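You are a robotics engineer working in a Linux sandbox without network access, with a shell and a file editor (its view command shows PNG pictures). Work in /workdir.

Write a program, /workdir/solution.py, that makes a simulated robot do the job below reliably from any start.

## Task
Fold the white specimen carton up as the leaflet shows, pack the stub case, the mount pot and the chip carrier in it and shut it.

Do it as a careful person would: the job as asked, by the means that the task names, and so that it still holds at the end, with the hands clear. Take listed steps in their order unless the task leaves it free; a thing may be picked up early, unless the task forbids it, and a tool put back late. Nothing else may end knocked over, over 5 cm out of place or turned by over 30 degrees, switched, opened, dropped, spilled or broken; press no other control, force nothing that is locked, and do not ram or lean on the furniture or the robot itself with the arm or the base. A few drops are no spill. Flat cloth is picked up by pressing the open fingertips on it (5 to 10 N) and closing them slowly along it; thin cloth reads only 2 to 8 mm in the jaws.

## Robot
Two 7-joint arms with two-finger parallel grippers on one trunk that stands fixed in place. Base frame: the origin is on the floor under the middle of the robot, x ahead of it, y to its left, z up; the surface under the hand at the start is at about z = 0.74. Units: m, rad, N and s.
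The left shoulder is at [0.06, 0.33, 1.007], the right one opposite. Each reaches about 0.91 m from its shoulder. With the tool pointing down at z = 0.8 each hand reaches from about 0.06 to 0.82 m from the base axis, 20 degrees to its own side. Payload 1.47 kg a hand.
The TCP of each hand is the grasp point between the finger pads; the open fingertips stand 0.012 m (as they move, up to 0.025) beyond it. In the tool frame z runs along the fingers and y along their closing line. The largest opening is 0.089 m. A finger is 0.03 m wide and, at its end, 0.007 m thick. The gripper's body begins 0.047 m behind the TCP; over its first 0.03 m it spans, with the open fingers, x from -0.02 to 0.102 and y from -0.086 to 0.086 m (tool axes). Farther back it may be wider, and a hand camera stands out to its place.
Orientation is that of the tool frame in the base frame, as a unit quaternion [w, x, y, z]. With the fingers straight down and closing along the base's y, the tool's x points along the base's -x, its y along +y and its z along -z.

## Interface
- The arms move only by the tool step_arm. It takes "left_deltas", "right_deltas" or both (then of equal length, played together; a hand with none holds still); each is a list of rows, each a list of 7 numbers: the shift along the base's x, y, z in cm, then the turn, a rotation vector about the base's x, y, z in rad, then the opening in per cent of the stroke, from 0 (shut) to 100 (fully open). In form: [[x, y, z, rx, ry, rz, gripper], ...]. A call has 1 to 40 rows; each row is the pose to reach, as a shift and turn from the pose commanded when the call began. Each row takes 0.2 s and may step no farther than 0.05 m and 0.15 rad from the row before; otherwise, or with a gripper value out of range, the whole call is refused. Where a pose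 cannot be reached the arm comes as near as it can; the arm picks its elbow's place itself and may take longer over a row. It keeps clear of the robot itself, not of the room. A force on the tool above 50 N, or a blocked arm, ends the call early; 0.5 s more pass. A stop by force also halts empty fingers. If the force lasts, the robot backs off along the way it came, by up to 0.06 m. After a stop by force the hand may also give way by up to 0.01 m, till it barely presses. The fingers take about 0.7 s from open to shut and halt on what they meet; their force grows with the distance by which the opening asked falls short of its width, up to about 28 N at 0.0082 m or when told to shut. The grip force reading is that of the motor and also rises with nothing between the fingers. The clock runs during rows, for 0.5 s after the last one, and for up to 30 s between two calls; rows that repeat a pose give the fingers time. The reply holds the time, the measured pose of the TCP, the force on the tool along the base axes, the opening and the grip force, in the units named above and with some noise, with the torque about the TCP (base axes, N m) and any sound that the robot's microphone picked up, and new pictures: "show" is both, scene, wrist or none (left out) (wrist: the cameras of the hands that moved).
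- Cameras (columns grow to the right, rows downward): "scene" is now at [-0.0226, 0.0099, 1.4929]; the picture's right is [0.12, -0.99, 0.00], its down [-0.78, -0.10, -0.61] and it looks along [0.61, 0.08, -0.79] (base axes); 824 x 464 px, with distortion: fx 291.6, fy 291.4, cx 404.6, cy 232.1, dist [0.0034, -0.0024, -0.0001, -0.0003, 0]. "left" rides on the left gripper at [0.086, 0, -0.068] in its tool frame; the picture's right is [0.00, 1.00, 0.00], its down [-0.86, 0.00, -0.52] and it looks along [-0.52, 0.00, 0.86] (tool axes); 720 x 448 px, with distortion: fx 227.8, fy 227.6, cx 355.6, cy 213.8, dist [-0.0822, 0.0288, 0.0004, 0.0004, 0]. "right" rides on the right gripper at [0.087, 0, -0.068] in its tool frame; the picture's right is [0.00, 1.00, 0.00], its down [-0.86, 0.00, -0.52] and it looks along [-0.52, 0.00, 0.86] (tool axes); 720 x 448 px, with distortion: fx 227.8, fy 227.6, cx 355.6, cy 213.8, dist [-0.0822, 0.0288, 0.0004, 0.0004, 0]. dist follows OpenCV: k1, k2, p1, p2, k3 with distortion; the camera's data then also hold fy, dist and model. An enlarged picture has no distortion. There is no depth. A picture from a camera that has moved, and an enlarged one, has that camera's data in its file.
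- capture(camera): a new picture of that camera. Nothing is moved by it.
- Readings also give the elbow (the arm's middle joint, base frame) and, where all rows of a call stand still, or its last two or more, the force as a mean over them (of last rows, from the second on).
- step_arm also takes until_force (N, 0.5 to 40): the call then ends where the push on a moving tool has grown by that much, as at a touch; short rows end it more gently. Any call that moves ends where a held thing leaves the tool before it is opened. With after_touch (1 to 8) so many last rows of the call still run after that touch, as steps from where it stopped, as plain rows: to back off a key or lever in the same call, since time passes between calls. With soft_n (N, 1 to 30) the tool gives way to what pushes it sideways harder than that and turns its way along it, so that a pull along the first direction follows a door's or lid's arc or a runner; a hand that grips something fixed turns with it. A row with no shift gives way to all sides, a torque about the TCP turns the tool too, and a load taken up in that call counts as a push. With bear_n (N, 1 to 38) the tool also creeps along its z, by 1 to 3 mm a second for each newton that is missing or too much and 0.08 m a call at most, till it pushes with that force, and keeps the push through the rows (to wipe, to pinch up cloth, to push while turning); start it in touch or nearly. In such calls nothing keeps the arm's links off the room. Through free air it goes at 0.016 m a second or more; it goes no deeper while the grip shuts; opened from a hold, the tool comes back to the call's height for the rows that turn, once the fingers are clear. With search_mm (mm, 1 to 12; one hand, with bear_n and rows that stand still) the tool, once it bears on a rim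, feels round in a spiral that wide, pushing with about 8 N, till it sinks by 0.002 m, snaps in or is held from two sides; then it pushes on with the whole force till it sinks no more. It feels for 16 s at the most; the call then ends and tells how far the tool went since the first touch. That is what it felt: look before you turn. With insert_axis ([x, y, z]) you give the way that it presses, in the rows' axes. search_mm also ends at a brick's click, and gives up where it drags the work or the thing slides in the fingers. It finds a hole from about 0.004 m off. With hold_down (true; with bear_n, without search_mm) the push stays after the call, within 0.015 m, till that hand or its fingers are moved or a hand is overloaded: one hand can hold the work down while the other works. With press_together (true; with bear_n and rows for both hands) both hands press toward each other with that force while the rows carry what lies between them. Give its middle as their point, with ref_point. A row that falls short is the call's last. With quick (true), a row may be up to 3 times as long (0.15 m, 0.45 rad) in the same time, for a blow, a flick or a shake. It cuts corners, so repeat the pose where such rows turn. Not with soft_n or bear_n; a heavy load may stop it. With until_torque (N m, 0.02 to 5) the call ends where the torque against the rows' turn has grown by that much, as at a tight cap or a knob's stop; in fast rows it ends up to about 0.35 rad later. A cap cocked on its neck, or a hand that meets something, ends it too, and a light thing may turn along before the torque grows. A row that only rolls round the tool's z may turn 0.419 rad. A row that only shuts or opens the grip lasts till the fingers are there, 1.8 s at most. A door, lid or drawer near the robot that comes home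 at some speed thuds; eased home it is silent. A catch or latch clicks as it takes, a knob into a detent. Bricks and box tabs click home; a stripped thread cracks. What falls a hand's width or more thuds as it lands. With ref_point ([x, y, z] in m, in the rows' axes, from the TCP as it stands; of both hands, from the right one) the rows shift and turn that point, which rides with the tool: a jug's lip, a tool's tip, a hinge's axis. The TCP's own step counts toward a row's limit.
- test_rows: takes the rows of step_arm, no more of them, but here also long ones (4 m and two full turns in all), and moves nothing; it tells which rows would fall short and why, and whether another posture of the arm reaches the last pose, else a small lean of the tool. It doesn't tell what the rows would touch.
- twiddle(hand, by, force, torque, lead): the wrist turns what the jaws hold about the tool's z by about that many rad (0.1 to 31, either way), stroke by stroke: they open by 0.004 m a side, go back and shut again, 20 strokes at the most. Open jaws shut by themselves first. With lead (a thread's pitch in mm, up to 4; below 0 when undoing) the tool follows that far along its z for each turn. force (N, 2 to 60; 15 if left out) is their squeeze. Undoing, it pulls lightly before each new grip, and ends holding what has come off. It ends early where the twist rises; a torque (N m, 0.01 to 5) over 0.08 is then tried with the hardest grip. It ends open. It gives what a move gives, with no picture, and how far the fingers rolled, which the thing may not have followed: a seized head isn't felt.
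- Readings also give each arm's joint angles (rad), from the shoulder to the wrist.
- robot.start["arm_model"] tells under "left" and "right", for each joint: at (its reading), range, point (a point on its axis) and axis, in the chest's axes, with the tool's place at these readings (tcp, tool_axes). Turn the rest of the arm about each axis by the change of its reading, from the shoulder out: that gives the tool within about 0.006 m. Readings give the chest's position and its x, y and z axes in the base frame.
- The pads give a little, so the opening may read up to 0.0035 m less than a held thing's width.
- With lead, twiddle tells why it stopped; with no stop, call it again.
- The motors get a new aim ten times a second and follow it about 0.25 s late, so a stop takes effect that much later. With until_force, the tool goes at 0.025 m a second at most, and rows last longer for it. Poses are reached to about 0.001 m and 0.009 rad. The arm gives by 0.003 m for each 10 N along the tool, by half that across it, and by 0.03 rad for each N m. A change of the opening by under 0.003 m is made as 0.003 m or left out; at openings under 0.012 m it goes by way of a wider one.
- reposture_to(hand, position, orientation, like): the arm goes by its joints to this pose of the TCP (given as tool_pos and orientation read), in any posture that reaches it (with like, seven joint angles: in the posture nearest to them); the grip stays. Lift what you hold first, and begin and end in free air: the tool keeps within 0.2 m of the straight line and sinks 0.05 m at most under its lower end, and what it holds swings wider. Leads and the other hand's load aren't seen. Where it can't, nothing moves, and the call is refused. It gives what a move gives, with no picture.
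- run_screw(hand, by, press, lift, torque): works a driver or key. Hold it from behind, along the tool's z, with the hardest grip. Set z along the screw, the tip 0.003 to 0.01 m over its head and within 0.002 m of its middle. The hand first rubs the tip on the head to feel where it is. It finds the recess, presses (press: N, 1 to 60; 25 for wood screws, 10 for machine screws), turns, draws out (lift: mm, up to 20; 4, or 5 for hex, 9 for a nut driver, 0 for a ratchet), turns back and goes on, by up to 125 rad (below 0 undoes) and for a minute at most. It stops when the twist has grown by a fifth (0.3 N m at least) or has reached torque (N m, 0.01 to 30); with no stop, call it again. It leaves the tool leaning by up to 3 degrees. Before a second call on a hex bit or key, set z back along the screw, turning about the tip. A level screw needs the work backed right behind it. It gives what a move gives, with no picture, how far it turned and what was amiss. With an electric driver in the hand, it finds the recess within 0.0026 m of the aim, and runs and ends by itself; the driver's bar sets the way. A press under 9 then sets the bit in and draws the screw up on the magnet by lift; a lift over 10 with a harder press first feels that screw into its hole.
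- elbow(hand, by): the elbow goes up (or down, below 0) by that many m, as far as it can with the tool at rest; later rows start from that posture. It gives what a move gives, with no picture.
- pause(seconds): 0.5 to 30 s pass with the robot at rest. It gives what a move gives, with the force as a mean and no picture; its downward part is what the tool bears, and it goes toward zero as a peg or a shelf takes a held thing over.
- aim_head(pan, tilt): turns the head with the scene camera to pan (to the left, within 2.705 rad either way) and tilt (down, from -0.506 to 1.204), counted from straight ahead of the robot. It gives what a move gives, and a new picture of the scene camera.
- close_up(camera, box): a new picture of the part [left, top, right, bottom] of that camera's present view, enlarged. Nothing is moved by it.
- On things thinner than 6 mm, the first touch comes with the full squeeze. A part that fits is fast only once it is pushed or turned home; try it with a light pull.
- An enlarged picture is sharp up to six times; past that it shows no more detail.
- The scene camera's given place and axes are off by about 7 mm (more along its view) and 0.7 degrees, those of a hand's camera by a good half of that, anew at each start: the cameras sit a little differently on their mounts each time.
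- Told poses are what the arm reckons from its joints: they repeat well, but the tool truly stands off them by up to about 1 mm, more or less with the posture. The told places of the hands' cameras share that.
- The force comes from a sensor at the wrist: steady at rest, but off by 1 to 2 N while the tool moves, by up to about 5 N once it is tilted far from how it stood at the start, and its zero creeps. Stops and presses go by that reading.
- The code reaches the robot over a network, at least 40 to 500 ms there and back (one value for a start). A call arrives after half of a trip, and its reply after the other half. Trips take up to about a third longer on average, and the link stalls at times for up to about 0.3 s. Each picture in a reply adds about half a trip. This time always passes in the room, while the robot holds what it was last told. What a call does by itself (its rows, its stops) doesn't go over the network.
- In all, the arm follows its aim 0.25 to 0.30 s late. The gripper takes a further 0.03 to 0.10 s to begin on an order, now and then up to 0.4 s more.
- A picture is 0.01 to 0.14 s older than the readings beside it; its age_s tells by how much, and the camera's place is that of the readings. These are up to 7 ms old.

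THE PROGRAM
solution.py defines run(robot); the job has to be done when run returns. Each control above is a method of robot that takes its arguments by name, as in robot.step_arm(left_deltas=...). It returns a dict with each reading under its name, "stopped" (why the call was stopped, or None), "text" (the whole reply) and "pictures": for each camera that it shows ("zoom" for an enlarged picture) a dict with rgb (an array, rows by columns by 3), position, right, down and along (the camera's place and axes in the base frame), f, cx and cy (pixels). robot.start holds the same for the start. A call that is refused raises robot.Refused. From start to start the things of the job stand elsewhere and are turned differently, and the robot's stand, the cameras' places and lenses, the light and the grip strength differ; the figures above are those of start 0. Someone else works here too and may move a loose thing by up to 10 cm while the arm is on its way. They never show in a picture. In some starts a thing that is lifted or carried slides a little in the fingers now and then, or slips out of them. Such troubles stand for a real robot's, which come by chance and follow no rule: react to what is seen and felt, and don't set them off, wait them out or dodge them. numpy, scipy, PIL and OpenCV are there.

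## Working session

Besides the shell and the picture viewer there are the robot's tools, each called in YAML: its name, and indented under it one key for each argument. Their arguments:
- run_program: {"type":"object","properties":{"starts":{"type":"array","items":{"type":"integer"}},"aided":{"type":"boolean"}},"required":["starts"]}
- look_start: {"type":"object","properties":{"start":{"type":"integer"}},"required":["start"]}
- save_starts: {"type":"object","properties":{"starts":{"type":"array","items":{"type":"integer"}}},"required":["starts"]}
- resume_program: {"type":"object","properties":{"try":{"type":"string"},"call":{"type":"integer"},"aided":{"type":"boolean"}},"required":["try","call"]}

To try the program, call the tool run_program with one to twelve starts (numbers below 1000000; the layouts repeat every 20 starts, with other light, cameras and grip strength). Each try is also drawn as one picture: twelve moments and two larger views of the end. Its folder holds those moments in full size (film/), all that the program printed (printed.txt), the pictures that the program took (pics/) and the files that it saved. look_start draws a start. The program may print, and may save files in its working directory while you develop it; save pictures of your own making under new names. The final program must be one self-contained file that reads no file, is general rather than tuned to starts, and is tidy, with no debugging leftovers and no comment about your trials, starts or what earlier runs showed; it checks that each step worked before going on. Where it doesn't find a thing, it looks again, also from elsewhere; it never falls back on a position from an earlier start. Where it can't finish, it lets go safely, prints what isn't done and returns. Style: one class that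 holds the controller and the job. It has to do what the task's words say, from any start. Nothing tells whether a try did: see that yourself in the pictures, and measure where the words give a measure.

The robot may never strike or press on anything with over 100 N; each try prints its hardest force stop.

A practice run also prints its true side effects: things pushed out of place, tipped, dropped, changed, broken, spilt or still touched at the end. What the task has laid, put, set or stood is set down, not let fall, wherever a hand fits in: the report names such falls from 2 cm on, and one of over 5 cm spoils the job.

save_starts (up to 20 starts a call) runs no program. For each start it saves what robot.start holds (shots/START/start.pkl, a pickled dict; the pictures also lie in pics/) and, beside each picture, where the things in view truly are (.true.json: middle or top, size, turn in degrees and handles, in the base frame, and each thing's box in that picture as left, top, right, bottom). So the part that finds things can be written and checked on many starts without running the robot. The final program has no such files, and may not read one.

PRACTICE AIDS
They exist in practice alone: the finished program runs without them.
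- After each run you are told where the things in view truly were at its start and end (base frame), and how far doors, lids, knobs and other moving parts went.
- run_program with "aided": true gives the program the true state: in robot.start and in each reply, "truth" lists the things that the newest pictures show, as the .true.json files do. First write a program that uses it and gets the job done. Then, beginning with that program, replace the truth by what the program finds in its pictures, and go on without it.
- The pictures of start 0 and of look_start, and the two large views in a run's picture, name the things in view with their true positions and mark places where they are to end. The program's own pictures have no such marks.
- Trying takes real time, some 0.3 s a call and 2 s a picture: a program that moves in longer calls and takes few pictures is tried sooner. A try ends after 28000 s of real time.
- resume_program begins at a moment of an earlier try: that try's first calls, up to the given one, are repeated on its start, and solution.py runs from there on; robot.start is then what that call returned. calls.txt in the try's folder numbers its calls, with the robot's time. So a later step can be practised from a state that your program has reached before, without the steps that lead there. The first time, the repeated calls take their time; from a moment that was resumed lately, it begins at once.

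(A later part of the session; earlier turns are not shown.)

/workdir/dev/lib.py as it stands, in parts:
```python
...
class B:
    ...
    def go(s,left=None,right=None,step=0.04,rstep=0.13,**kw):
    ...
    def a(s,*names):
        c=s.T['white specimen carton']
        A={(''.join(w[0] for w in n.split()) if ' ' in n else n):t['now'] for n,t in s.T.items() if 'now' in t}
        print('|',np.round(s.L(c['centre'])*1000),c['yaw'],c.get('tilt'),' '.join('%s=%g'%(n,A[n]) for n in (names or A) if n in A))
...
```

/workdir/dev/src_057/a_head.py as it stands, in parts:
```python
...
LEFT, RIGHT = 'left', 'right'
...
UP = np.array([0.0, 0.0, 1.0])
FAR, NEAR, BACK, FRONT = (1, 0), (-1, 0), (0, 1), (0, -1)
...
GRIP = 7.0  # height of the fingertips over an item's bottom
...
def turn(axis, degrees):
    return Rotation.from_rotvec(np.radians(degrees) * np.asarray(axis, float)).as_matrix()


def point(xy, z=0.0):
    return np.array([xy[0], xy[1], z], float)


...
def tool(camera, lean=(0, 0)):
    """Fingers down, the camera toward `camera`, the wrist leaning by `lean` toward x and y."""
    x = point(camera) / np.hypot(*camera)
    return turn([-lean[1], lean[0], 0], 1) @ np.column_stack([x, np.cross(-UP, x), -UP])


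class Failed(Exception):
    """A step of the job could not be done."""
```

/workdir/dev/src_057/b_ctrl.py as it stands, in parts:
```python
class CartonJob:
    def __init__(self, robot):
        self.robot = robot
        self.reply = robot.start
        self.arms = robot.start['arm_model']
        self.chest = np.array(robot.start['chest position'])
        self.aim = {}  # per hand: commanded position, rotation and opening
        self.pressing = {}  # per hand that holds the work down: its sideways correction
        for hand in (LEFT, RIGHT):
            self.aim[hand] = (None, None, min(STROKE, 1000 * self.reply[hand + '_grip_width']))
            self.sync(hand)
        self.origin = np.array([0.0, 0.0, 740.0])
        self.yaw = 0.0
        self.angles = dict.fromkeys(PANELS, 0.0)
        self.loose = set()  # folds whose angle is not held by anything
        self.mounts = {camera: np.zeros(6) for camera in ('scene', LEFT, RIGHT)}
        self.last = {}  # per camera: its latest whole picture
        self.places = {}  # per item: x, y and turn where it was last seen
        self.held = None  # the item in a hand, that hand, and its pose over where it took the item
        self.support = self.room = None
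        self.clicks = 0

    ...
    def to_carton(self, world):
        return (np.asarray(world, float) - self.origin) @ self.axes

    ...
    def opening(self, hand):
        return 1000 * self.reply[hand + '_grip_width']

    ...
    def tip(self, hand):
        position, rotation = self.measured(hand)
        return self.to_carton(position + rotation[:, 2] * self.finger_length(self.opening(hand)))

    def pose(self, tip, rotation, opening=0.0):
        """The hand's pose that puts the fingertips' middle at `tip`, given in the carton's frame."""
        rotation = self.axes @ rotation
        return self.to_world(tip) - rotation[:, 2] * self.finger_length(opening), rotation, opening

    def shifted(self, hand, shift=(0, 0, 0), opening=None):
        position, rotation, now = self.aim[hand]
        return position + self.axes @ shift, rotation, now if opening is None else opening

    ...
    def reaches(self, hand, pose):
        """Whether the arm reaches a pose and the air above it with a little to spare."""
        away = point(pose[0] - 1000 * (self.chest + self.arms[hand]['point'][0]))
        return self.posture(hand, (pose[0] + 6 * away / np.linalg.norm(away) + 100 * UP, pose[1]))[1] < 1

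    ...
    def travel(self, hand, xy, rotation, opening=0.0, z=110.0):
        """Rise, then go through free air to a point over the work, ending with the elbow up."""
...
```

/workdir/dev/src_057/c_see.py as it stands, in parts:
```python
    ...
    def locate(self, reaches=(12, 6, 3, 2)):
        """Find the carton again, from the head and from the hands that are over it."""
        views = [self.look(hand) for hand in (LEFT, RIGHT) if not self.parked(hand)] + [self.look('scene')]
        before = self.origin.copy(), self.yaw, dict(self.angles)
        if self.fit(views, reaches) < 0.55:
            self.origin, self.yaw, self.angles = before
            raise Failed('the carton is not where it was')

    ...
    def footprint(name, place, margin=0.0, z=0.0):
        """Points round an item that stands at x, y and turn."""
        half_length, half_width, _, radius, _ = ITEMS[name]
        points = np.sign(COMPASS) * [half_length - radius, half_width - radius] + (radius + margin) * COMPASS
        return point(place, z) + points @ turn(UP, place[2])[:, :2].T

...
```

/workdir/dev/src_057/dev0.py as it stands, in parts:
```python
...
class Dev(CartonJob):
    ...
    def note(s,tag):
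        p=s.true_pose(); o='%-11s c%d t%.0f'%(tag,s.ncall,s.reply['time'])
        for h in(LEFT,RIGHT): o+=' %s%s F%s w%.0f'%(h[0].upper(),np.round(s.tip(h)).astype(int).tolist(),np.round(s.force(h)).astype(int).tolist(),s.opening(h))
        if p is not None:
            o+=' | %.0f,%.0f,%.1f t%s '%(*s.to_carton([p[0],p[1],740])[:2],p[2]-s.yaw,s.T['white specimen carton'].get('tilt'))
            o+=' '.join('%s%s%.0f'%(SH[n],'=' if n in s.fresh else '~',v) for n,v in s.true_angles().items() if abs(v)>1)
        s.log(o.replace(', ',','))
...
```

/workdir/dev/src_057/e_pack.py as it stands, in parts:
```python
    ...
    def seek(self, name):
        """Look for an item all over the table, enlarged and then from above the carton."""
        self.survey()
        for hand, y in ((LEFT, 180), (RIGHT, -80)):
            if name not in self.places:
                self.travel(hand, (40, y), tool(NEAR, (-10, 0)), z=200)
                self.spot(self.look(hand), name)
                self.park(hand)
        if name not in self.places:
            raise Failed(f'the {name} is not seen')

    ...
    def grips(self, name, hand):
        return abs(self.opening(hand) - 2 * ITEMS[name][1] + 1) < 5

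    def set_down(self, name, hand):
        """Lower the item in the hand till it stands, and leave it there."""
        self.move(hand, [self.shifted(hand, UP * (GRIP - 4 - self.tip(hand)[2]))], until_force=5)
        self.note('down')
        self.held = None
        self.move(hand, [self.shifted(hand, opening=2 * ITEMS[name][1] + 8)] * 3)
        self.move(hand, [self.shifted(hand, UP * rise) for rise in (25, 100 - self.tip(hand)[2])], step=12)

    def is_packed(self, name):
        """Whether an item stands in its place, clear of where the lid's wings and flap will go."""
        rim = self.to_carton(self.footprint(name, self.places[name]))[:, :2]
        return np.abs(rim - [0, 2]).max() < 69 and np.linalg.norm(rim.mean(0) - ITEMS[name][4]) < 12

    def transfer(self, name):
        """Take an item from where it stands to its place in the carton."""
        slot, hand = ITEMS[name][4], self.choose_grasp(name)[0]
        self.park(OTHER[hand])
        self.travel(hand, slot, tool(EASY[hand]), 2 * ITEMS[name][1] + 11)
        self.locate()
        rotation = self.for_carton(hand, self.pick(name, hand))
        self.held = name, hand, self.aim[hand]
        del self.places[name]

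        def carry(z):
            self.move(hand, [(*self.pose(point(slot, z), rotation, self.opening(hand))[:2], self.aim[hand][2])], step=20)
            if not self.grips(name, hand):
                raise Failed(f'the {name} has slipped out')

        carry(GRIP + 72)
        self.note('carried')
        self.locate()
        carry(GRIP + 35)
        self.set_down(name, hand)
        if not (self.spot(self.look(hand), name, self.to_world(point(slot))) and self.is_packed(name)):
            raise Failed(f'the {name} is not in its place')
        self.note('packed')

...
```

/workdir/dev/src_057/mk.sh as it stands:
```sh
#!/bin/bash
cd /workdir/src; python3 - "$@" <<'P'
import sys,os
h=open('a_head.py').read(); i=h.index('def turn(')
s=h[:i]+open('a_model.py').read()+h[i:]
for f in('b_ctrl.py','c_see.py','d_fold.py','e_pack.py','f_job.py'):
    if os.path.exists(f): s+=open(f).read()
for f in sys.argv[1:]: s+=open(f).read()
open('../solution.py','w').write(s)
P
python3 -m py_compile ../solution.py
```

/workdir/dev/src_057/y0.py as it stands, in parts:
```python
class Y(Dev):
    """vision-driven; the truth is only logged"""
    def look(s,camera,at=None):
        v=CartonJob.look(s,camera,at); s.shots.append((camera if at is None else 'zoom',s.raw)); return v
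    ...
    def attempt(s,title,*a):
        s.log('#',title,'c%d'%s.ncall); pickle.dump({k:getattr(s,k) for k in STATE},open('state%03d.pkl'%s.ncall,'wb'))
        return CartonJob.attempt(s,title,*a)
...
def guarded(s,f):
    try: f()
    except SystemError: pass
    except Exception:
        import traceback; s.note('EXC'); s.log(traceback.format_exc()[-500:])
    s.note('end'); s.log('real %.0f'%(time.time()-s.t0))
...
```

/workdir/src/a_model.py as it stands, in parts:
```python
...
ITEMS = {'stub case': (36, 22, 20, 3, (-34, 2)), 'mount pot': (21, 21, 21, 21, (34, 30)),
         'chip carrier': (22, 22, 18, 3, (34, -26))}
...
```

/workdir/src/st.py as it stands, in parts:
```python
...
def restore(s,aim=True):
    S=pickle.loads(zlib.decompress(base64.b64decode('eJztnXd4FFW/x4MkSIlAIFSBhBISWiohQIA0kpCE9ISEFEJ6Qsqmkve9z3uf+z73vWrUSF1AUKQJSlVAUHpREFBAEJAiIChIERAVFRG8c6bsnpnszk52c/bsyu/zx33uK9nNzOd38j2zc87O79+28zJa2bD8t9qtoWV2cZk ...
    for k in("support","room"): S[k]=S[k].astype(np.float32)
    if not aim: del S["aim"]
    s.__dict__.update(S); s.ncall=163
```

resume_program:
  try: "057_start13"
  call: 163
  aided: true

```text
start 13: the program ran to its end; ended at 589 s after 115 calls; force stops 0; side effects: none; picture: runs/060_start13/film.png
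truly, at the start (base frame, m): white specimen carton middle [0.603, -0.215, 0.741], turned 25.0 degrees; stub case middle [0.748, -0.017, 0.75], turned -81.0 degrees; white specimen carton inside top [0.602, -0.213, 0.743], turned 25.0 degrees; mount pot middle [0.61, 0.181, 0.75], turned 155.0 degrees; chip carrier middle [0.67, 0.084, 0.749], turned 23.0 degrees; white specimen carton lid flap middle [0.476, 0.059, 0.741], turned to -0.0 degrees (shut 90.0, open 0.0); white specimen carton left side middle [0.507, -0.259, 0.741], turned to -0.0 degrees (shut 90.0, open 0.0); white specimen carton left back ear middle [0.463, -0.164, 0.741], turned to 0.0 degrees (shut 90.0, open 0.0); white specimen carton left front ear middle [0.553, -0.357, 0.741], turned to -0.0 degrees (shut 90.0, open 0.0); white specimen carton lid middle [0.516, -0.028, 0.741], turned to 0.0 degrees (shut 90.0, open 0.0); white specimen carton right lid wing middle [0.601, 0.015, 0.741], turned to 0.0 degrees (shut 90.0, open 0.0); white specimen carton left lid wing middle [0.428, -0.065, 0.741], turned to 0.0 degrees (shut 90.0, open 0.0); white specimen carton back wall middle [0.559, -0.119, 0.741], turned to 0.0 degrees (shut 90.0, open 0.0); white specimen carton front wall middle [0.648, -0.311, 0.741], turned to -0.0 degrees (shut 90.0, open 0.0); white specimen carton wall top middle [0.659, -0.335, 0.741], turned to 0.0 degrees (shut 90.0, open 0.0); white specimen carton inner wall middle [0.671, -0.36, 0.741], turned to 0.0 degrees (shut 90.0, open 0.0)
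truly, at the end (base frame, m): white specimen carton middle [0.496, -0.119, 0.742], turned 4.0 degrees; stub case middle [0.748, -0.017, 0.75], turned -81.0 degrees; white specimen carton inside top [0.496, -0.118, 0.743], turned 4.0 degrees; mount pot middle [0.61, 0.181, 0.75], turned 155.0 degrees; chip carrier middle [0.67, 0.084, 0.749], turned 23.0 degrees; white specimen carton left front ear middle [0.449, -0.202, 0.766], turned to 89.6 degrees (shut 90.0, open 0.0); white specimen carton wall top middle [0.502, -0.198, 0.79], turned to 89.9 degrees (shut 90.0, open 0.0); white specimen carton front wall middle [0.502, -0.201, 0.766], turned to 89.4 degrees (shut 90.0, open 0.0); white specimen carton inner wall middle [0.501, -0.194, 0.766], turned to 89.2 degrees (shut 90.0, open 0.0); white specimen carton lid flap middle [0.473, 0.182, 0.742], turned to 0.1 degrees (shut 90.0, open 0.0); white specimen carton left side middle [0.414, -0.126, 0.766], turned to 89.4 degrees (shut 90.0, open 0.0); white specimen carton right front ear middle [0.554, -0.194, 0.766], turned to 89.6 degrees (shut 90.0, open 0.0); white specimen carton left lid wing middle [0.385, 0.082, 0.742], turned to 0.1 degrees (shut 90.0, open 0.0); new target middle [0.64, -0.47, 0.759], turned -90.0 degrees; white specimen carton lid middle [0.48, 0.086, 0.741], turned to 0.1 degrees (shut 90.0, open 0.0); white specimen carton left back ear middle [0.435, -0.048, 0.766], turned to 95.0 degrees (shut 90.0, open 0.0)
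truly, parts that move: white specimen carton lid flap turns from 90 (shut) to 0 (open) degrees: -0 at the start, -0 to 0.1 on the way, 0.1 at the end; white specimen carton left side turns from 90 (shut) to 0 (open) degrees: -0 at the start, -0 to 89.8 on the way, 89.4 at the end; white specimen carton left back ear turns from 90 (shut) to 0 (open) degrees: 0 at the start, 0 to 98.9 on the way, 95 at the end; white specimen carton left front ear turns from 90 (shut) to 0 (open) degrees: -0 at the start, -0 to 136.3 on the way, 89.6 at the end; white specimen carton lid turns from 90 (shut) to 0 (open) degrees: 0 at the start, -0.1 to 0.1 on the way, 0.1 at the end; white specimen carton right lid wing turns from 90 (shut) to 0 (open) degrees: 0 at the start, 0 to 0.1 on the way, 0.1 at the end; white specimen carton left lid wing turns from 90 (shut) to 0 (open) degrees: 0 at the start, 0 to 0.1 on the way, 0.1 at the end; white specimen carton back wall turns from 90 (shut) to 0 (open) degrees: 0 at the start, -1.1 to 0.1 on the way, -0.1 at the end
front: the tabs did not click
```

```bash
cd /workdir; sed -E 's/ nbe.*fw=/ fw=/' runs/060*/log.txt | sed -n '/FAILED/,$p' | cut -c1-170 | grep -v -E '^(  spot|gap|turned)' | head -36
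```

```text
FAILED the tabs did not click c203 t423 L[2,23,3] F[0,-1,34] w0 R[46,-78,94] F[0,0,0] w40 | 2,-3,-0.1 t0 ns=72 fs=73 nfe=84 ffe=84 fw=55 wt=27 iw=75
let go      c209 t435 L[-130,517,180] F[0,0,0] w0 R[-202,-220,180] F[0,0,0] w40 | 1,-2,-0.1 t0 ns=72 fs~73 nfe=84 ffe=84 fw=55 wt=27 iw=75
  fit r3 q0.99 [0.6, -0.7, 0.1] nbe+7 wt+14 iw-13
costs 3.1 0.2 [ 485. -114.    3.] c213 t437 L[-132,517,180] F[0,0,0] w0 R[-202,-219,180] F[0,0,0] w40 | 1,-1,0.1 t0 ns=72 fs~73 nfe=84 ffe=84 fw=55 wt=27 iw=75
  fit r5 q0.99 [0.4, -1.2, 0.1] wt+12 iw-10
dragged     c226 t471 L[0,240,99] F[1,0,0] w0 R[-1,-21,101] F[0,0,0] w0 | 10,-6,1.5 t0 ns=72 fs=73 nfe=82 ffe=84 fw=52 wt=27 iw=75
  fit r6 q1.00 [0.1, -1.1, 0.1] ffe+8 wt+8 iw-7
costs 0.4 0.2 [ 485. -114.    3.] c229 t471 L[-4,244,99] F[1,0,0] w0 R[-11,-17,101] F[0,0,0] w0 | 0,-1,0.1 t0 ns=72 fs=73 nfe=82 ffe=84 fw=52 wt=27 iw=75
  fit r7 q0.99 [0.3, -0.3, 0.1] 
  fit r8 q0.96 [0.3, -0.5, -0.2] 
front up    c244 t506 L[-2,47,53] F[0,0,1] w0 R[0,-66,41] F[-2,0,5] w44 | 0,-1,-0.2 t0 ns=86 fs=86 nfe=136 ffe=133 fw=88 wt=27 iw=74
squared     c246 t515 L[1,76,43] F[0,0,4] w58 R[-1,-66,39] F[-1,0,1] w44 | 0,-0,0.0 t0 ns=89 fs=90 nfe=89 ffe=89 fw=83 wt=28 iw=80
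  !stop stopped in row 12 (right hand): the held thing left the tool; the commanded pose is now the measured one
150         c248 t520 L[0,77,43] F[0,0,1] w58 R[1,-71,20] F[-1,2,2] w28 | 1,-1,0.1 t0 ns=90 fs=90 nfe=89 ffe=89 fw=87 wt=38 iw=111
held        c254 t535 L[1,23,3] F[-1,1,36] w0 R[1,-72,20] F[2,-1,1] w28 | 1,-2,-0.2 t0 ns=88 fs=88 nfe=89 ffe=89 fw=88 wt=38 iw=110
low         c255 t540 L[2,23,3] F[-1,1,36] w0 R[45,-74,12] F[-2,-2,3] w23 | 2,-2,-0.3 t0 ns=87 fs=87 nfe=90 ffe=90 fw=90 wt=42 iw=120
pinch 9.3   c256 t544 L[2,23,3] F[-1,1,36] w0 R[44,-80,14] F[-2,-2,-5] w9 | 2,-2,-0.1 t0 ns=88 fs=88 nfe=90 ffe=90 fw=91 wt=58 iw=121
press 0     c265 t563 L[-60,-80,54] F[0,-1,25] w0 R[46,-80,15] F[3,-1,-3] w9 | 3,-1,0.2 t0 ns=88 fs=88 nfe=90 ffe=90 fw=90 wt=61 iw=118
loose 13.3  c266 t566 L[-60,-80,53] F[1,-1,25] w0 R[45,-79,15] F[0,1,0] w13 | 3,-1,0.2 t0 ns=88 fs=88 nfe=90 ffe=90 fw=90 wt=69 iw=108
  ! heard: click, click
loose 13.3  c268 t569 L[-60,-79,51] F[0,2,25] w0 R[45,-79,15] F[0,1,0] w13 | 2,-1,0.1 t0 ns=89 fs=89 nfe=90 ffe=90 fw=90 wt=84 iw=96
free        c269 t571 L[-60,-79,51] F[0,2,25] w0 R[46,-79,15] F[0,1,0] w22 | 2,-1,0.1 t0 ns=89 fs=89 nfe=90 ffe=90 fw=90 wt=85 iw=96
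squarer     c270 t575 L[-59,-79,50] F[-2,4,31] w0 R[46,-79,15] F[0,1,0] w22 | 3,-1,0.2 t0 ns=89 fs=89 nfe=90 ffe=90 fw=90 wt=91 iw=90
clicked 2   c273 t581 L[-60,100,120] F[0,0,0] w0 R[46,-78,94] F[0,0,0] w40 | 2,-1,0.3 t0 ns=89 fs=89 nfe=90 ffe=90 fw=89 wt=90 iw=89
let go      c277 t588 L[-128,498,180] F[0,0,1] w0 R[-181,-240,180] F[0,0,0] w40 | 2,-2,0.3 t0 ns=89 fs~89 nfe=90 ffe=90 fw=89 wt=90 iw=89
  fit r9 q1.00 [0.1, -0.6, 0.0] 
end         c278 t588 L[-127,500,180] F[0,0,1] w0 R[-185,-237,180] F[0,0,0] w40 | 0,-1,0.0 t0 ns=89 fs~89 nfe=90 ffe=90 fw=89 wt=90 iw=89
real 713
```

```bash
cd /workdir; grep '^#' runs/057_start19/log.txt | tail -5; N=$(grep '^# pack the stub' runs/057_start19/log.txt | sed 's/.* c//'); python3 dev/embed.py 057_start19 $N; cat > src/y4.py <<'E'

class Z(Y):
    drops={'stub case':0.45,'mount pot':0.8,'chip carrier':0.58}
    def move(s,hand,way,step=40.0,**o):
        if s.held and s.held[0] in s.drops and step==20:
            u=s.drops.pop(s.held[0]); a=s.aim[hand]; g=way[-1]
            r=Rotation.from_matrix(g[1]@a[1].T).as_rotvec(degrees=True)
            mid=(a[0]+u*(g[0]-a[0]),turn(r,u)@a[1])
            Y.move(s,hand,[(*mid,a[2])],step)
            Y.move(s,hand,[(*mid,a[2]+20)]*3+[(*mid,a[2])]*3); s.note('DROP')
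        return Y.move(s,hand,way,step,**o)
def run(robot):
    s=Z(robot); restore(s)
    def f():
        s.look('scene')
        for n in ITEMS: s.attempt('pack '+n,s.pack,n)
        s.attempt('lid',s.shut_lid)
    guarded(s,f)
E
src/mk.sh dev0.py y0.py st.py y4.py; echo $N
```

```text
# fold the lid's flap c287
# pack the stub case c315
# pack the mount pot c338
# pack the chip carrier c358
# shut the lid c379
315
```

resume_program:
  try: "057_start19"
  call: 315
  aided: true

```text
start 19: the program ran to its end; ended at 939 s after 299 calls; force stops 0; side effects: post stub case was dropped, not set down; picture: runs/061_start19/film.png
truly, at the start (base frame, m): white specimen carton middle [0.368, 0.039, 0.741], turned 3.0 degrees; stub case middle [0.532, 0.246, 0.75], turned -94.0 degrees; white specimen carton inside top [0.368, 0.04, 0.743], turned 3.0 degrees; mount pot middle [0.558, 0.163, 0.75], turned 173.0 degrees; chip carrier middle [0.574, 0.09, 0.749], turned -87.0 degrees; white specimen carton lid flap middle [0.351, 0.34, 0.741], turned to -0.0 degrees (shut 90.0, open 0.0); white specimen carton right lid wing middle [0.451, 0.253, 0.741], turned to 0.0 degrees (shut 90.0, open 0.0); white specimen carton lid middle [0.356, 0.245, 0.741], turned to 0.0 degrees (shut 90.0, open 0.0); white specimen carton right front ear middle [0.48, -0.062, 0.741], turned to -0.0 degrees (shut 90.0, open 0.0); white specimen carton wall top middle [0.376, -0.094, 0.741], turned to 0.0 degrees (shut 90.0, open 0.0); white specimen carton inner wall middle [0.378, -0.121, 0.741], turned to 0.0 degrees (shut 90.0, open 0.0); white specimen carton front wall middle [0.374, -0.067, 0.741], turned to -0.0 degrees (shut 90.0, open 0.0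); white specimen carton right side middle [0.474, 0.045, 0.741], turned to -0.0 degrees (shut 90.0, open 0.0); white specimen carton right back ear middle [0.467, 0.15, 0.741], turned to 0.0 degrees (shut 90.0, open 0.0); white specimen carton left lid wing middle [0.261, 0.242, 0.741], turned to 0.0 degrees (shut 90.0, open 0.0); white specimen carton back wall middle [0.362, 0.144, 0.741], turned to 0.0 degrees (shut 90.0, open 0.0)
truly, at the end (base frame, m): white specimen carton middle [0.423, -0.141, 0.741], turned 0.0 degrees; stub case middle [0.432, -0.072, 0.765], turned -178.0 degrees; white specimen carton inside top [0.423, -0.139, 0.743], turned 0.0 degrees; mount pot middle [0.466, -0.148, 0.763], turned -92.0 degrees; chip carrier middle [0.435, -0.188, 0.752], turned -4.0 degrees; white specimen carton wall top middle [0.423, -0.219, 0.789], turned to 92.5 degrees (shut 90.0, open 0.0); new target middle [0.49, -0.32, 0.759], turned -90.0 degrees; white specimen carton front wall middle [0.423, -0.222, 0.766], turned to 89.4 degrees (shut 90.0, open 0.0); white specimen carton inner wall middle [0.423, -0.215, 0.766], turned to 86.7 degrees (shut 90.0, open 0.0); white specimen carton right front ear middle [0.475, -0.219, 0.766], turned to 89.6 degrees (shut 90.0, open 0.0); white specimen carton left side middle [0.341, -0.14, 0.766], turned to 89.4 degrees (shut 90.0, open 0.0); white specimen carton lid flap middle [0.423, -0.084, 0.919], turned to 71.2 degrees (shut 90.0, open 0.0); white specimen carton left lid wing middle [0.347, -0.061, 0.842], turned to 91.0 degrees (shut 90.0, open 0.0); white specimen carton right side middle [0.505, -0.141, 0.766], turned to 89.4 degrees (shut 90.0, open 0.0); white specimen carton left back ear middle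 [0.368, -0.068, 0.766], turned to 103.7 degrees (shut 90.0, open 0.0); white specimen carton lid middle [0.424, -0.043, 0.845], turned to 68.4 degrees (shut 90.0, open 0.0)
truly, parts that move: white specimen carton lid flap turns from 90 (shut) to 0 (open) degrees: -0 at the start, -0 to 136.6 on the way, 71.2 at the end; white specimen carton right lid wing turns from 90 (shut) to 0 (open) degrees: 0 at the start, 0 to 172 on the way, 91.2 at the end; white specimen carton lid turns from 90 (shut) to 0 (open) degrees: 0 at the start, 0 to 109.8 on the way, 68.4 at the end; white specimen carton right front ear turns from 90 (shut) to 0 (open) degrees: -0 at the start, -3.3 to 157.3 on the way, 89.6 at the end; white specimen carton wall top turns from 90 (shut) to 0 (open) degrees: 0 at the start, -0.2 to 98.2 on the way, 92.5 at the end; white specimen carton inner wall turns from 90 (shut) to 0 (open) degrees: 0 at the start, 0 to 109.8 on the way, 86.7 at the end; white specimen carton front wall turns from 90 (shut) to 0 (open) degrees: -0 at the start, -1.1 to 92 on the way, 89.4 at the end; white specimen carton right side turns from 90 (shut) to 0 (open) degrees: -0 at the start, -0 to 136.3 on the way, 89.4 at the end
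pack stub case: the stub case has slipped out
pack stub case: the stub case is not where it was
pack stub case: the stub case is not where it was
pack stub case: the stub case is not where it was
pack mount pot: the mount pot has slipped out
pack mount pot: the mount pot is not seen
pack mount pot: the mount pot is not seen
pack mount pot: the mount pot is not seen
pack chip carrier: the chip carrier has slipped out
lid: the lid has sprung open
lid: the lid has sprung open
lid: the lid has sprung open
lid: the lid has sprung open
```

```bash
cd /workdir; sed -E 's/ ns[=~].*$//' runs/061*/log.txt | cut -c1-130 | grep -v -E '^(  fit|seen|down)' | head -90
```

```text
# pack stub case c316
  spot r2 stub [0.5, 0.1, 0.1] tilt 0
  spot r3 stub [0.2, -0.2, 0.2] tilt 0
gripped     c330 t528 L[144,346,6] F[0,0,0] w44 R[-98,-253,180] F[0,-1,0] w0 | -0,1,-0.0 t0
DROP        c333 t535 L[64,192,77] F[0,0,0] w35 R[-99,-253,180] F[0,-1,0] w0 | -0,1,0.0 t0
FAILED the stub case has slipped out c334 t538 L[-35,2,78] F[0,0,0] w35 R[-98,-253,180] F[0,-1,0] w0 | -0,1,0.0 t0
  spot r5 stub [8.8, 1.8, -1.7] tilt 85
  spot r5 moun [0.7, -0.7, 0.0] tilt 0
  spot r5 chip [1.0, -0.7, -1.9] tilt 0
  spot r7 stub False [np.float64(14.4)]
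  spot r8 stub False [np.float64(15.2)]
FAILED the stub case is not where it was c348 t554 L[39,136,129] F[0,0,0] w54 R[-98,-253,180] F[0,0,0] w0 | 0,1,0.0 t0
  spot r10 stub [8.8, 1.8, -1.7] tilt 85
  spot r10 moun [0.7, -0.6, 0.0] tilt 0
  spot r10 chip [0.9, -0.8, -1.7] tilt 0
  spot r12 stub False [np.float64(14.1)]
  spot r13 stub False [np.float64(15.0)]
FAILED the stub case is not where it was c360 t568 L[39,136,130] F[0,0,0] w54 R[-98,-253,180] F[0,0,0] w0 | -0,1,0.0 t0
  spot r15 stub [8.8, 1.8, -1.7] tilt 85
  spot r15 moun [0.8, -0.6, 0.0] tilt 0
  spot r15 chip [1.0, -0.7, -1.9] tilt 0
  spot r17 stub False [np.float64(14.2)]
  spot r18 stub False [np.float64(15.0)]
FAILED the stub case is not where it was c372 t583 L[39,136,130] F[-1,0,0] w54 R[-98,-253,180] F[0,0,0] w0 | 0,1,0.1 t0
# pack mount pot c373
  spot r20 moun [1.7, 1.0, 0.0] tilt 0
  spot r21 moun [1.3, 0.5, 0.0] tilt 0
gripped     c384 t600 L[166,264,7] F[0,0,0] w42 R[-98,-254,180] F[0,-1,0] w0 | -0,1,-0.0 t0
DROP        c387 t606 L[61,77,79] F[0,0,0] w33 R[-98,-254,180] F[0,-1,0] w0 | -0,1,0.2 t0
FAILED the mount pot has slipped out c388 t608 L[35,31,78] F[0,0,0] w33 R[-98,-254,180] F[0,0,0] w0 | -0,1,0.2 t0
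  spot r23 stub [9.0, 1.9, -1.8] tilt 85
  spot r23 moun False [np.float64(2.8)]
  spot r23 chip [0.9, -0.8, -1.7] tilt 0
  spot r24 stub [9.0, 1.9, -1.7] tilt 85
  spot r24 moun False [np.float64(2.8)]
  spot r24 chip [0.9, -0.8, -1.7] tilt 0
  spot r25 moun False [np.float64(6.2), np.float64(3.8)]
  spot r26 moun False [np.float64(1.9)]
FAILED the mount pot is not seen c403 t627 L[-50,484,180] F[0,0,0] w0 R[-98,-255,180] F[0,-1,0] w0 | 0,-0,0.2 t0
  spot r28 stub [9.0, 1.9, -1.7] tilt 85
  spot r28 moun False [np.float64(2.8)]
  spot r28 chip [0.9, -0.8, -1.7] tilt 0
  spot r29 stub [9.0, 2.0, -1.7] tilt 85
  spot r29 moun False [np.float64(2.8)]
  spot r29 chip [0.9, -0.8, -1.7] tilt 0
  spot r30 moun False [np.float64(6.2), np.float64(3.7)]
  spot r31 moun False [np.float64(2.0)]
FAILED the mount pot is not seen c415 t640 L[-50,484,180] F[0,0,0] w0 R[-98,-256,180] F[0,-1,0] w0 | 0,-1,0.2 t0
  spot r33 stub [9.0, 1.9, -1.7] tilt 85
  spot r33 moun False [np.float64(2.8)]
  spot r33 chip [0.9, -0.8, -1.7] tilt 0
  spot r34 stub [9.0, 1.9, -1.7] tilt 85
  spot r34 moun False [np.float64(2.8)]
  spot r34 chip [0.9, -0.8, -1.7] tilt 0
  spot r35 moun False [np.float64(6.2), np.float64(3.7)]
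  spot r36 moun False [np.float64(2.0)]
FAILED the mount pot is not seen c427 t652 L[-49,482,180] F[0,0,0] w0 R[-98,-256,180] F[0,-1,0] w0 | 0,-1,0.2 t0
# pack chip carrier c427
  spot r38 chip [1.7, 0.3, -0.3] tilt 0
  spot r39 chip [0.9, -0.1, -0.6] tilt 0
gripped     c438 t668 L[176,187,7] F[0,0,0] w44 R[-98,-255,180] F[0,0,0] w0 | -0,-0,0.0 t0
DROP        c441 t674 L[94,63,78] F[0,0,0] w35 R[-98,-255,180] F[0,-1,0] w0 | -0,-0,0.2 t0
FAILED the chip carrier has slipped out c442 t676 L[33,-27,78] F[0,0,0] w35 R[-98,-255,180] F[0,-1,0] w0 | -0,-0,0.2 t0
  spot r41 stub [9.0, 2.0, -1.7] tilt 85
  spot r41 moun False [np.float64(2.8)]
  spot r41 chip [73.9, 18.6, -15.1] tilt 0
  spot r43 chip [73.9, 19.6, -15.5] tilt 0
  spot r44 chip [74.0, 19.3, -15.4] tilt 0
gripped     c459 t699 L[169,76,6] F[0,0,0] w44 R[-98,-256,180] F[0,0,0] w0 | -0,-1,0.3 t0
carried     c461 t703 L[34,-27,79] F[0,0,0] w44 R[-98,-256,180] F[0,0,0] w0 | -0,-1,0.3 t0
  spot r46 chip [0.3, 1.8, -0.9] tilt 180
packed      c468 t710 L[34,-27,100] F[0,0,0] w52 R[-98,-254,180] F[0,-1,0] w0 | -0,1,0.3 t0
# lid c468
lid raised  c489 t738 L[0,273,128] F[0,0,0] w36 R[0,-73,52] F[0,2,19] w0 | 1,0,0.3 t0
back up     c492 t750 L[7,89,82] F[-4,20,31] w0 R[1,-77,52] F[0,-5,20] w0 | 3,-5,-0.5 t0
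lid 70      c493 t754 L[1,17,76] F[-1,1,4] w0 R[2,-81,53] F[0,-10,21] w0 | 3,-13,-0.8 t0
rolled      c494 t758 L[1,18,77] F[-2,5,6] w0 R[2,-79,46] F[0,-11,15] w0 | 4,-13,-1.1 t0
lid 84      c495 t760 L[1,13,61] F[-2,2,9] w0 R[2,-79,46] F[0,-11,14] w0 | 4,-13,-1.1 t0
lid 90      c497 t766 L[1,13,57] F[-3,0,13] w0 R[-4,-163,89] F[0,0,0] w0 | 4,-13,-1.1 t0
coloured 0.206 c504 t776 L[-50,483,180] F[0,0,0] w0 R[-97,-255,180] F[0,-1,0] w0 | 4,-14,-0.9 t0
FAILED the lid has sprung open c504 t776 L[-50,483,180] F[0,0,0] w0 R[-97,-255,180] F[0,-1,0] w0 | 4,-14,-0.9 t0
  spot r52 stub False []
  spot r52 moun False [np.float64(3.3), np.float64(1.4)]
  spot r52 chip [0.7, -3.3, 0.3] tilt 180
back up     c530 t805 L[6,90,85] F[-7,22,33] w0 R[0,-75,52] F[1,-3,18] w0 | 1,-1,-0.2 t0
lid 70      c531 t810 L[0,18,76] F[0,0,1] w0 R[1,-78,52] F[-1,-7,21] w0 | 3,-4,-0.7 t0
rolled      c532 t813 L[0,18,76] F[0,1,1] w0 R[1,-76,50] F[1,-5,14] w0 | 3,-4,-0.7 t0
lid 84      c533 t816 L[0,14,62] F[-2,2,6] w0 R[1,-76,50] F[1,-6,15] w0 | 3,-4,-0.7 t0
lid 90      c535 t821 L[1,12,60] F[-3,1,14] w0 R[-4,-162,92] F[0,-1,0] w0 | 3,-4,-0.6 t0
coloured 0.208 c542 t831 L[-65,499,180] F[0,0,0] w0 R[-96,-241,180] F[0,-1,0] w0 | 3,-4,-0.7 t0
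```

```bash
cd /workdir; python3 - <<'E'
p='src/e_pack.py'; s=open(p).read()
s=s.replace("""        for hand, y in ((LEFT, 180), (RIGHT, -80)):
            if name not in self.places:
                self.travel(hand, (40, y), tool(NEAR, (-10, 0)), z=200)
""","""        for hand, y, camera in ((LEFT, 180, NEAR), (RIGHT, -80, NEAR), (RIGHT, 0, FAR)):
            if name not in self.places:
                self.travel(hand, (40, y), tool(camera, (-10, 0)), z=200)
""")
s=s.replace("""    def set_down(self, name, hand):
        \"\"\"Lower the item in the hand till it stands, and leave it there.\"\"\"
        self.move(hand, [self.shifted(hand, UP * (GRIP - 4 - self.tip(hand)[2]))], until_force=5)
        self.note('down')
        self.held = None
""","""    def carry(self, name, hand, way, **options):
        self.move(hand, way, step=20, **options)
        if not self.grips(name, hand):
            self.fallen.add(name)
            raise Failed(f'the {name} has slipped out')

    def set_down(self, name, hand):
        \"\"\"Lower the item in the hand till it stands, and leave it there.\"\"\"
        self.carry(name, hand, [self.shifted(hand, UP * (GRIP - 4 - self.tip(hand)[2]))], until_force=5)
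        self.note('down')
        self.held = None
        self.fallen.discard(name)
""")
s=s.replace("""        \"\"\"Whether an item stands in its place, clear of where the lid's wings and flap will go.\"\"\"
        rim = self.to_carton(self.footprint(name, self.places[name]))[:, :2]
        return np.abs(rim - [0, 2]).max() < 69 and np.linalg.norm(rim.mean(0) - ITEMS[name][4]) < 12
""","""        \"\"\"Whether an item has been set in its place, clear of where the lid's wings and flap will go.\"\"\"
        around = self.to_carton(self.footprint(name, self.places[name]))[:, :2]
        return (name not in self.fallen and np.abs(around - [0, 2]).max() < 69
                and np.linalg.norm(around.mean(0) - ITEMS[name][4]) < 12)
""")
i=s.index("        def carry(z):"); j=s.index("        self.set_down(name, hand)\n        if not (self.spot")
s=s[:i]+"""        def lifted(xy, height):
            return (*self.pose(point(xy, GRIP + height), rotation, self.opening(hand))[:2], self.aim[hand][2])

        beside = lifted((np.clip(self.tip(hand)[0], -135, 135), slot[1]), 72)
        self.carry(name, hand, ([beside] if self.reaches(hand, beside) else []) + [lifted(slot, 72)])
        self.note('carried')
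        self.locate()
        self.carry(name, hand, [lifted(slot, 35)])
"""+s[j:]
s=s.replace('"""Take an item from where it stands to its place in the carton."""','"""Take an item from where it stands to its place in the carton, straight across one wall."""')
open(p,'w').write(s)
p='src/b_ctrl.py'; s=open(p).read()
s=s.replace("""        self.support = self.room = None
""","""        self.fallen = set()  # items that have slipped out and not been set down since
        self.support = self.room = None
""")
open(p,'w').write(s)
E
cat > src/y4.py <<'E'

class Z(Y):
    drops={'stub case':(0,0.7),'mount pot':(1,1.0),'chip carrier':(0,0.05)}
    def move(s,hand,way,step=40.0,**o):
        if s.held and s.held[0] in s.drops and step==20:
            k,u=s.drops.pop(s.held[0]); k=min(k,len(way)-1)
            if k: Y.move(s,hand,way[:k],step); way=way[k:]
            a=s.aim[hand]; g=way[0]
            r=Rotation.from_matrix(g[1]@a[1].T).as_rotvec(degrees=True)
            mid=(a[0]+u*(g[0]-a[0]),turn(r,u)@a[1])
            Y.move(s,hand,[(*mid,a[2])],step)
            Y.move(s,hand,[(*mid,a[2]+20)]*3+[(*mid,a[2])]*3); s.note('DROP')
        return Y.move(s,hand,way,step,**o)
def run(robot):
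    s=Z(robot); restore(s)
    def f():
        s.look('scene')
        all(s.attempt('pack '+n,s.pack,n) for n in ITEMS) and s.attempt('lid',s.shut_lid)
    guarded(s,f)
E
src/mk.sh dev0.py y0.py st.py y4.py
```

```text
(no output)
```

resume_program:
  try: "057_start19"
  call: 315
  aided: true

```text
start 19: the program ran to its end; ended at 736 s after 158 calls; force stops 0; side effects: none; picture: runs/062_start19/film.png
truly, at the start (base frame, m): white specimen carton middle [0.368, 0.039, 0.741], turned 3.0 degrees; stub case middle [0.532, 0.246, 0.75], turned -94.0 degrees; white specimen carton inside top [0.368, 0.04, 0.743], turned 3.0 degrees; mount pot middle [0.558, 0.163, 0.75], turned 173.0 degrees; chip carrier middle [0.574, 0.09, 0.749], turned -87.0 degrees; white specimen carton lid flap middle [0.351, 0.34, 0.741], turned to -0.0 degrees (shut 90.0, open 0.0); white specimen carton right lid wing middle [0.451, 0.253, 0.741], turned to 0.0 degrees (shut 90.0, open 0.0); white specimen carton lid middle [0.356, 0.245, 0.741], turned to 0.0 degrees (shut 90.0, open 0.0); white specimen carton right front ear middle [0.48, -0.062, 0.741], turned to -0.0 degrees (shut 90.0, open 0.0); white specimen carton wall top middle [0.376, -0.094, 0.741], turned to 0.0 degrees (shut 90.0, open 0.0); white specimen carton inner wall middle [0.378, -0.121, 0.741], turned to 0.0 degrees (shut 90.0, open 0.0); white specimen carton front wall middle [0.374, -0.067, 0.741], turned to -0.0 degrees (shut 90.0, open 0.0); white specimen carton right side middle [0.474, 0.045, 0.741], turned to -0.0 degrees (shut 90.0, open 0.0); white specimen carton right back ear middle [0.467, 0.15, 0.741], turned to 0.0 degrees (shut 90.0, open 0.0); white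 specimen carton left lid wing middle [0.261, 0.242, 0.741], turned to 0.0 degrees (shut 90.0, open 0.0); white specimen carton back wall middle [0.362, 0.144, 0.741], turned to 0.0 degrees (shut 90.0, open 0.0)
truly, at the end (base frame, m): white specimen carton middle [0.412, -0.109, 0.741], turned 4.0 degrees; stub case middle [0.378, -0.111, 0.753], turned -86.0 degrees; white specimen carton inside top [0.412, -0.107, 0.743], turned 4.0 degrees; mount pot middle [0.444, -0.079, 0.753], turned -46.0 degrees; chip carrier middle [0.563, -0.069, 0.762], turned 5.0 degrees; new target middle [0.49, -0.32, 0.759], turned -90.0 degrees; white specimen carton wall top middle [0.417, -0.187, 0.789], turned to 92.9 degrees (shut 90.0, open 0.0); white specimen carton left front ear middle [0.365, -0.191, 0.766], turned to 89.6 degrees (shut 90.0, open 0.0); white specimen carton front wall middle [0.417, -0.191, 0.766], turned to 89.4 degrees (shut 90.0, open 0.0); white specimen carton lid flap middle [0.392, 0.179, 0.76], turned to 70.9 degrees (shut 90.0, open 0.0); white specimen carton inner wall middle [0.417, -0.184, 0.765], turned to 86.2 degrees (shut 90.0, open 0.0); white specimen carton left side middle [0.33, -0.115, 0.766], turned to 89.5 degrees (shut 90.0, open 0.0); white specimen carton left lid wing middle [0.321, 0.095, 0.76], turned to 90.9 degrees (shut 90.0, open 0.0); white specimen carton lid middle [0.398, 0.097, 0.741], turned to 0.0 degrees (shut 90.0, open 0.0); white specimen carton right lid wing middle [0.474, 0.105, 0.76], turned to 91.2 degrees (shut 90.0, open 0.0); white specimen carton right side middle [0.493, -0.104, 0.766], turned to 89.5 degrees (shut 90.0, open 0.0)
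truly, parts that move: white specimen carton lid flap turns from 90 (shut) to 0 (open) degrees: -0 at the start, -0 to 70.9 on the way, 70.9 at the end; white specimen carton right lid wing turns from 90 (shut) to 0 (open) degrees: 0 at the start, 0 to 91.2 on the way, 91.2 at the end; white specimen carton lid turns from 90 (shut) to 0 (open) degrees: 0 at the start, 0 to 0 on the way, 0 at the end; white specimen carton right front ear turns from 90 (shut) to 0 (open) degrees: -0 at the start, -0 to 89.6 on the way, 89.6 at the end; white specimen carton wall top turns from 90 (shut) to 0 (open) degrees: 0 at the start, 0 to 92.9 on the way, 92.9 at the end; white specimen carton inner wall turns from 90 (shut) to 0 (open) degrees: 0 at the start, 0 to 86.2 on the way, 86.2 at the end; white specimen carton front wall turns from 90 (shut) to 0 (open) degrees: -0 at the start, -0 to 89.4 on the way, 89.4 at the end; white specimen carton right side turns from 90 (shut) to 0 (open) degrees: -0 at the start, -0 to 89.5 on the way, 89.5 at the end
pack stub case: the stub case has slipped out
pack mount pot: the mount pot has slipped out
pack chip carrier: the chip carrier has slipped out
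pack chip carrier: the chip carrier has slipped out
pack chip carrier: the chip carrier is not seen
pack chip carrier: the chip carrier is not seen
```

```bash
cd /workdir; sed -E 's/ ns[=~].*$//; s/ R\[.*\| / /' runs/062*/log.txt | cut -c1-110 | grep -v -E '^(  fit|seen|down|lid|rolled|back)' | head -70
```

```text
# pack stub case c316
  spot r2 stub [0.3, 0.5, 0.0] tilt 0
  spot r3 stub [-0.1, 0.3, 0.4] tilt 0
gripped     c330 t527 L[145,348,7] F[0,0,0] w44 -0,1,-0.0 t0
DROP        c333 t535 L[138,107,77] F[0,0,0] w35 -0,1,-0.0 t0
FAILED the stub case has slipped out c334 t538 L[-35,3,78] F[0,0,0] w35 -0,1,0.0 t0
  spot r5 stub [1.0, -1.2, 1.2] tilt 0
  spot r5 moun [0.7, -0.6, 0.0] tilt 0
  spot r5 chip [1.0, -0.7, -1.9] tilt 0
  spot r7 stub [0.1, 0.7, 0.1] tilt 0
  spot r8 stub [0.1, 0.1, 0.4] tilt 0
gripped     c351 t557 L[137,109,6] F[0,0,0] w44 -0,1,-0.1 t0
carried     c353 t562 L[-34,3,79] F[0,0,0] w44 -0,1,0.0 t0
  spot r10 stub [-0.8, 2.2, -0.6] tilt 0
packed      c360 t570 L[-34,3,100] F[0,0,0] w52 -0,1,0.0 t0
# pack mount pot c360
  spot r12 moun [1.5, 0.9, 0.0] tilt 0
  spot r13 moun [1.1, 0.8, 0.0] tilt 0
gripped     c371 t584 L[165,262,6] F[0,0,0] w42 -1,0,-0.1 t0
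DROP        c375 t593 L[34,30,78] F[0,0,0] w33 -1,0,-0.0 t0
FAILED the mount pot has slipped out c376 t594 L[34,30,78] F[0,0,0] w33 -1,0,-0.0 t0
  spot r15 stub [1.0, -1.9, -0.3] tilt 0
  spot r15 moun [2.0, -1.8, 0.0] tilt 0
  spot r15 chip [1.1, -0.9, -1.5] tilt 0
  spot r17 moun [2.2, 0.9, 0.0] tilt 0
  spot r18 moun [3.2, -0.1, 0.0] tilt 0
gripped     c393 t620 L[-49,482,180] F[0,0,0] w33 0,-1,0.1 t0
carried     c395 t625 L[-49,482,180] F[0,0,0] w33 0,-1,0.1 t0
  spot r20 moun [-0.1, -2.8, 0.0] tilt 0
packed      c402 t632 L[-49,483,180] F[0,0,0] w33 1,-1,0.1 t0
# pack chip carrier c402
  spot r22 chip [1.4, 0.3, -0.7] tilt 0
  spot r23 chip [0.7, 0.0, -0.9] tilt 0
gripped     c415 t651 L[175,188,7] F[0,0,0] w44 -0,1,0.2 t0
DROP        c418 t656 L[173,177,77] F[0,0,0] w35 -0,1,0.2 t0
FAILED the chip carrier has slipped out c419 t660 L[34,-27,77] F[0,0,0] w35 -0,1,0.1 t0
  spot r25 stub [2.0, -1.6, -0.3] tilt 0
  spot r25 moun [2.2, -1.5, 0.0] tilt 0
  spot r25 chip [1.0, -0.9, 0.5] tilt 0
  spot r27 chip [1.0, 0.1, 0.7] tilt 0
  spot r28 chip [1.1, -0.0, -0.1] tilt 0
gripped     c436 t682 L[173,177,5] F[0,0,0] w44 -0,-1,0.2 t0
  !stop stopped in row 12 (left hand): the held thing left the tool; the commanded pose is now the measured on
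FAILED the chip carrier has slipped out c439 t688 L[33,-26,77] F[0,0,0] w35 -0,-1,0.0 t0
  spot r30 stub [2.0, -1.6, -0.6] tilt 0
  spot r30 moun [2.0, -1.6, 0.0] tilt 0
  spot r30 chip False [np.float64(6.8)]
  spot r31 stub [1.9, -1.6, -0.7] tilt 0
  spot r31 moun [2.0, -1.6, 0.0] tilt 0
  spot r31 chip False [np.float64(6.8)]
  spot r32 chip False [np.float64(6.8)]
  spot r33 chip False [np.float64(6.7)]
  spot r34 chip False [np.float64(4.9)]
FAILED the chip carrier is not seen c458 t716 L[-49,483,180] F[0,0,0] w0 -0,-1,0.2 t0
  spot r36 stub [1.9, -1.6, -0.5] tilt 0
  spot r36 moun [2.0, -1.5, 0.0] tilt 0
  spot r36 chip False [np.float64(6.8)]
  spot r37 stub [2.0, -1.6, -0.8] tilt 0
  spot r37 moun [2.0, -1.6, 0.0] tilt 0
  spot r37 chip False [np.float64(6.8)]
  spot r38 chip False [np.float64(6.8)]
  spot r39 chip False [np.float64(7.0)]
  spot r40 chip False [np.float64(4.8)]
FAILED the chip carrier is not seen c473 t736 L[-49,482,180] F[0,0,0] w0 -0,-1,0.2 t0
end         c473 t736 L[-49,482,180] F[0,0,0] w0 -0,-1,0.2 t0
real 435
```

```bash
cd /workdir; grep -n -A8 '^c43[3-9]' runs/062_start19/trace.txt | grep -v spot | cut -c1-150 | head -20; ls runs/062_start19/pics | tail -32 | grep png | tr '\n' ' '; tail -45 runs/062_start19/calls.txt | head -14 | cut -c1-200
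```

```text
131:c434 t678.9 L[172.9,176.8,29.3] F[-0.3,-0.1,0.2] w54.7 
132:c435 t680.4 L[172.7,176.5,6.2] F[-0.2,0.1,0.0] w54.7 until=8
133:c436 t681.8 L[173.1,176.8,5.5] F[-0.3,0.1,-0.1] w43.9 
134-    gripped     c436 t682 L[173,177,5] F[0,0,0] w44 R[-99,-255,180] F[0,0,0] w50 | -0,-1,0.2 t0 ns~90 fs=90 nfe~90 ffe~90 nbe=93 fbe=93 fw~89 wt=9
135:c437 t683.6 L[172.5,176.9,78.1] F[-0.2,-0.1,-0.3] w43.9 
136-      !stop stopped in row 12 (left hand): the held thing left the tool; the commanded pose is now the measured one
137:c438 t686.6 L[135.8,-18.5,77.4] F[0.0,0.1,-0.2] w34.6 
138:c439 t688.5 L[33.0,-26.2,77.4] F[-0.2,-0.1,0.0] w34.6 
139-    FAILED the chip carrier has slipped out c439 t688 L[33,-26,77] F[0,0,0] w35 R[-99,-255,180] F[0,-1,0] w50 | -0,-1,0.0 t0 ns=90 fs=90 nfe~90 ff
140-c440 t689.3 L[33.8,-25.4,110.8] F[-0.3,-0.1,-0.5] w34.6 
141-      fit r29 q1.00 [-0.1, -0.5, 0.2] 
489_scene.png 490_zoom.png 491_scene.png 492_zoom.png 495_left.png 499_right.png 502_right.png 504_scene.png 505_scene.png 506_scene.png 507_zoom.png 508_scene.png 509_zoom.png 511_left.png 514_right.png 517_right.png 429 672.0 s capture
430 675.7 s step_arm
431 675.7 s capture
432 677.3 s step_arm
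433 677.3 s capture
434 678.9 s step_arm
435 680.4 s step_arm
436 681.8 s step_arm
437 683.6 s step_arm
438 686.6 s step_arm
439 688.5 s step_arm
440 689.3 s step_arm
441 691.6 s reposture_to
442 692.6 s aim_head
```

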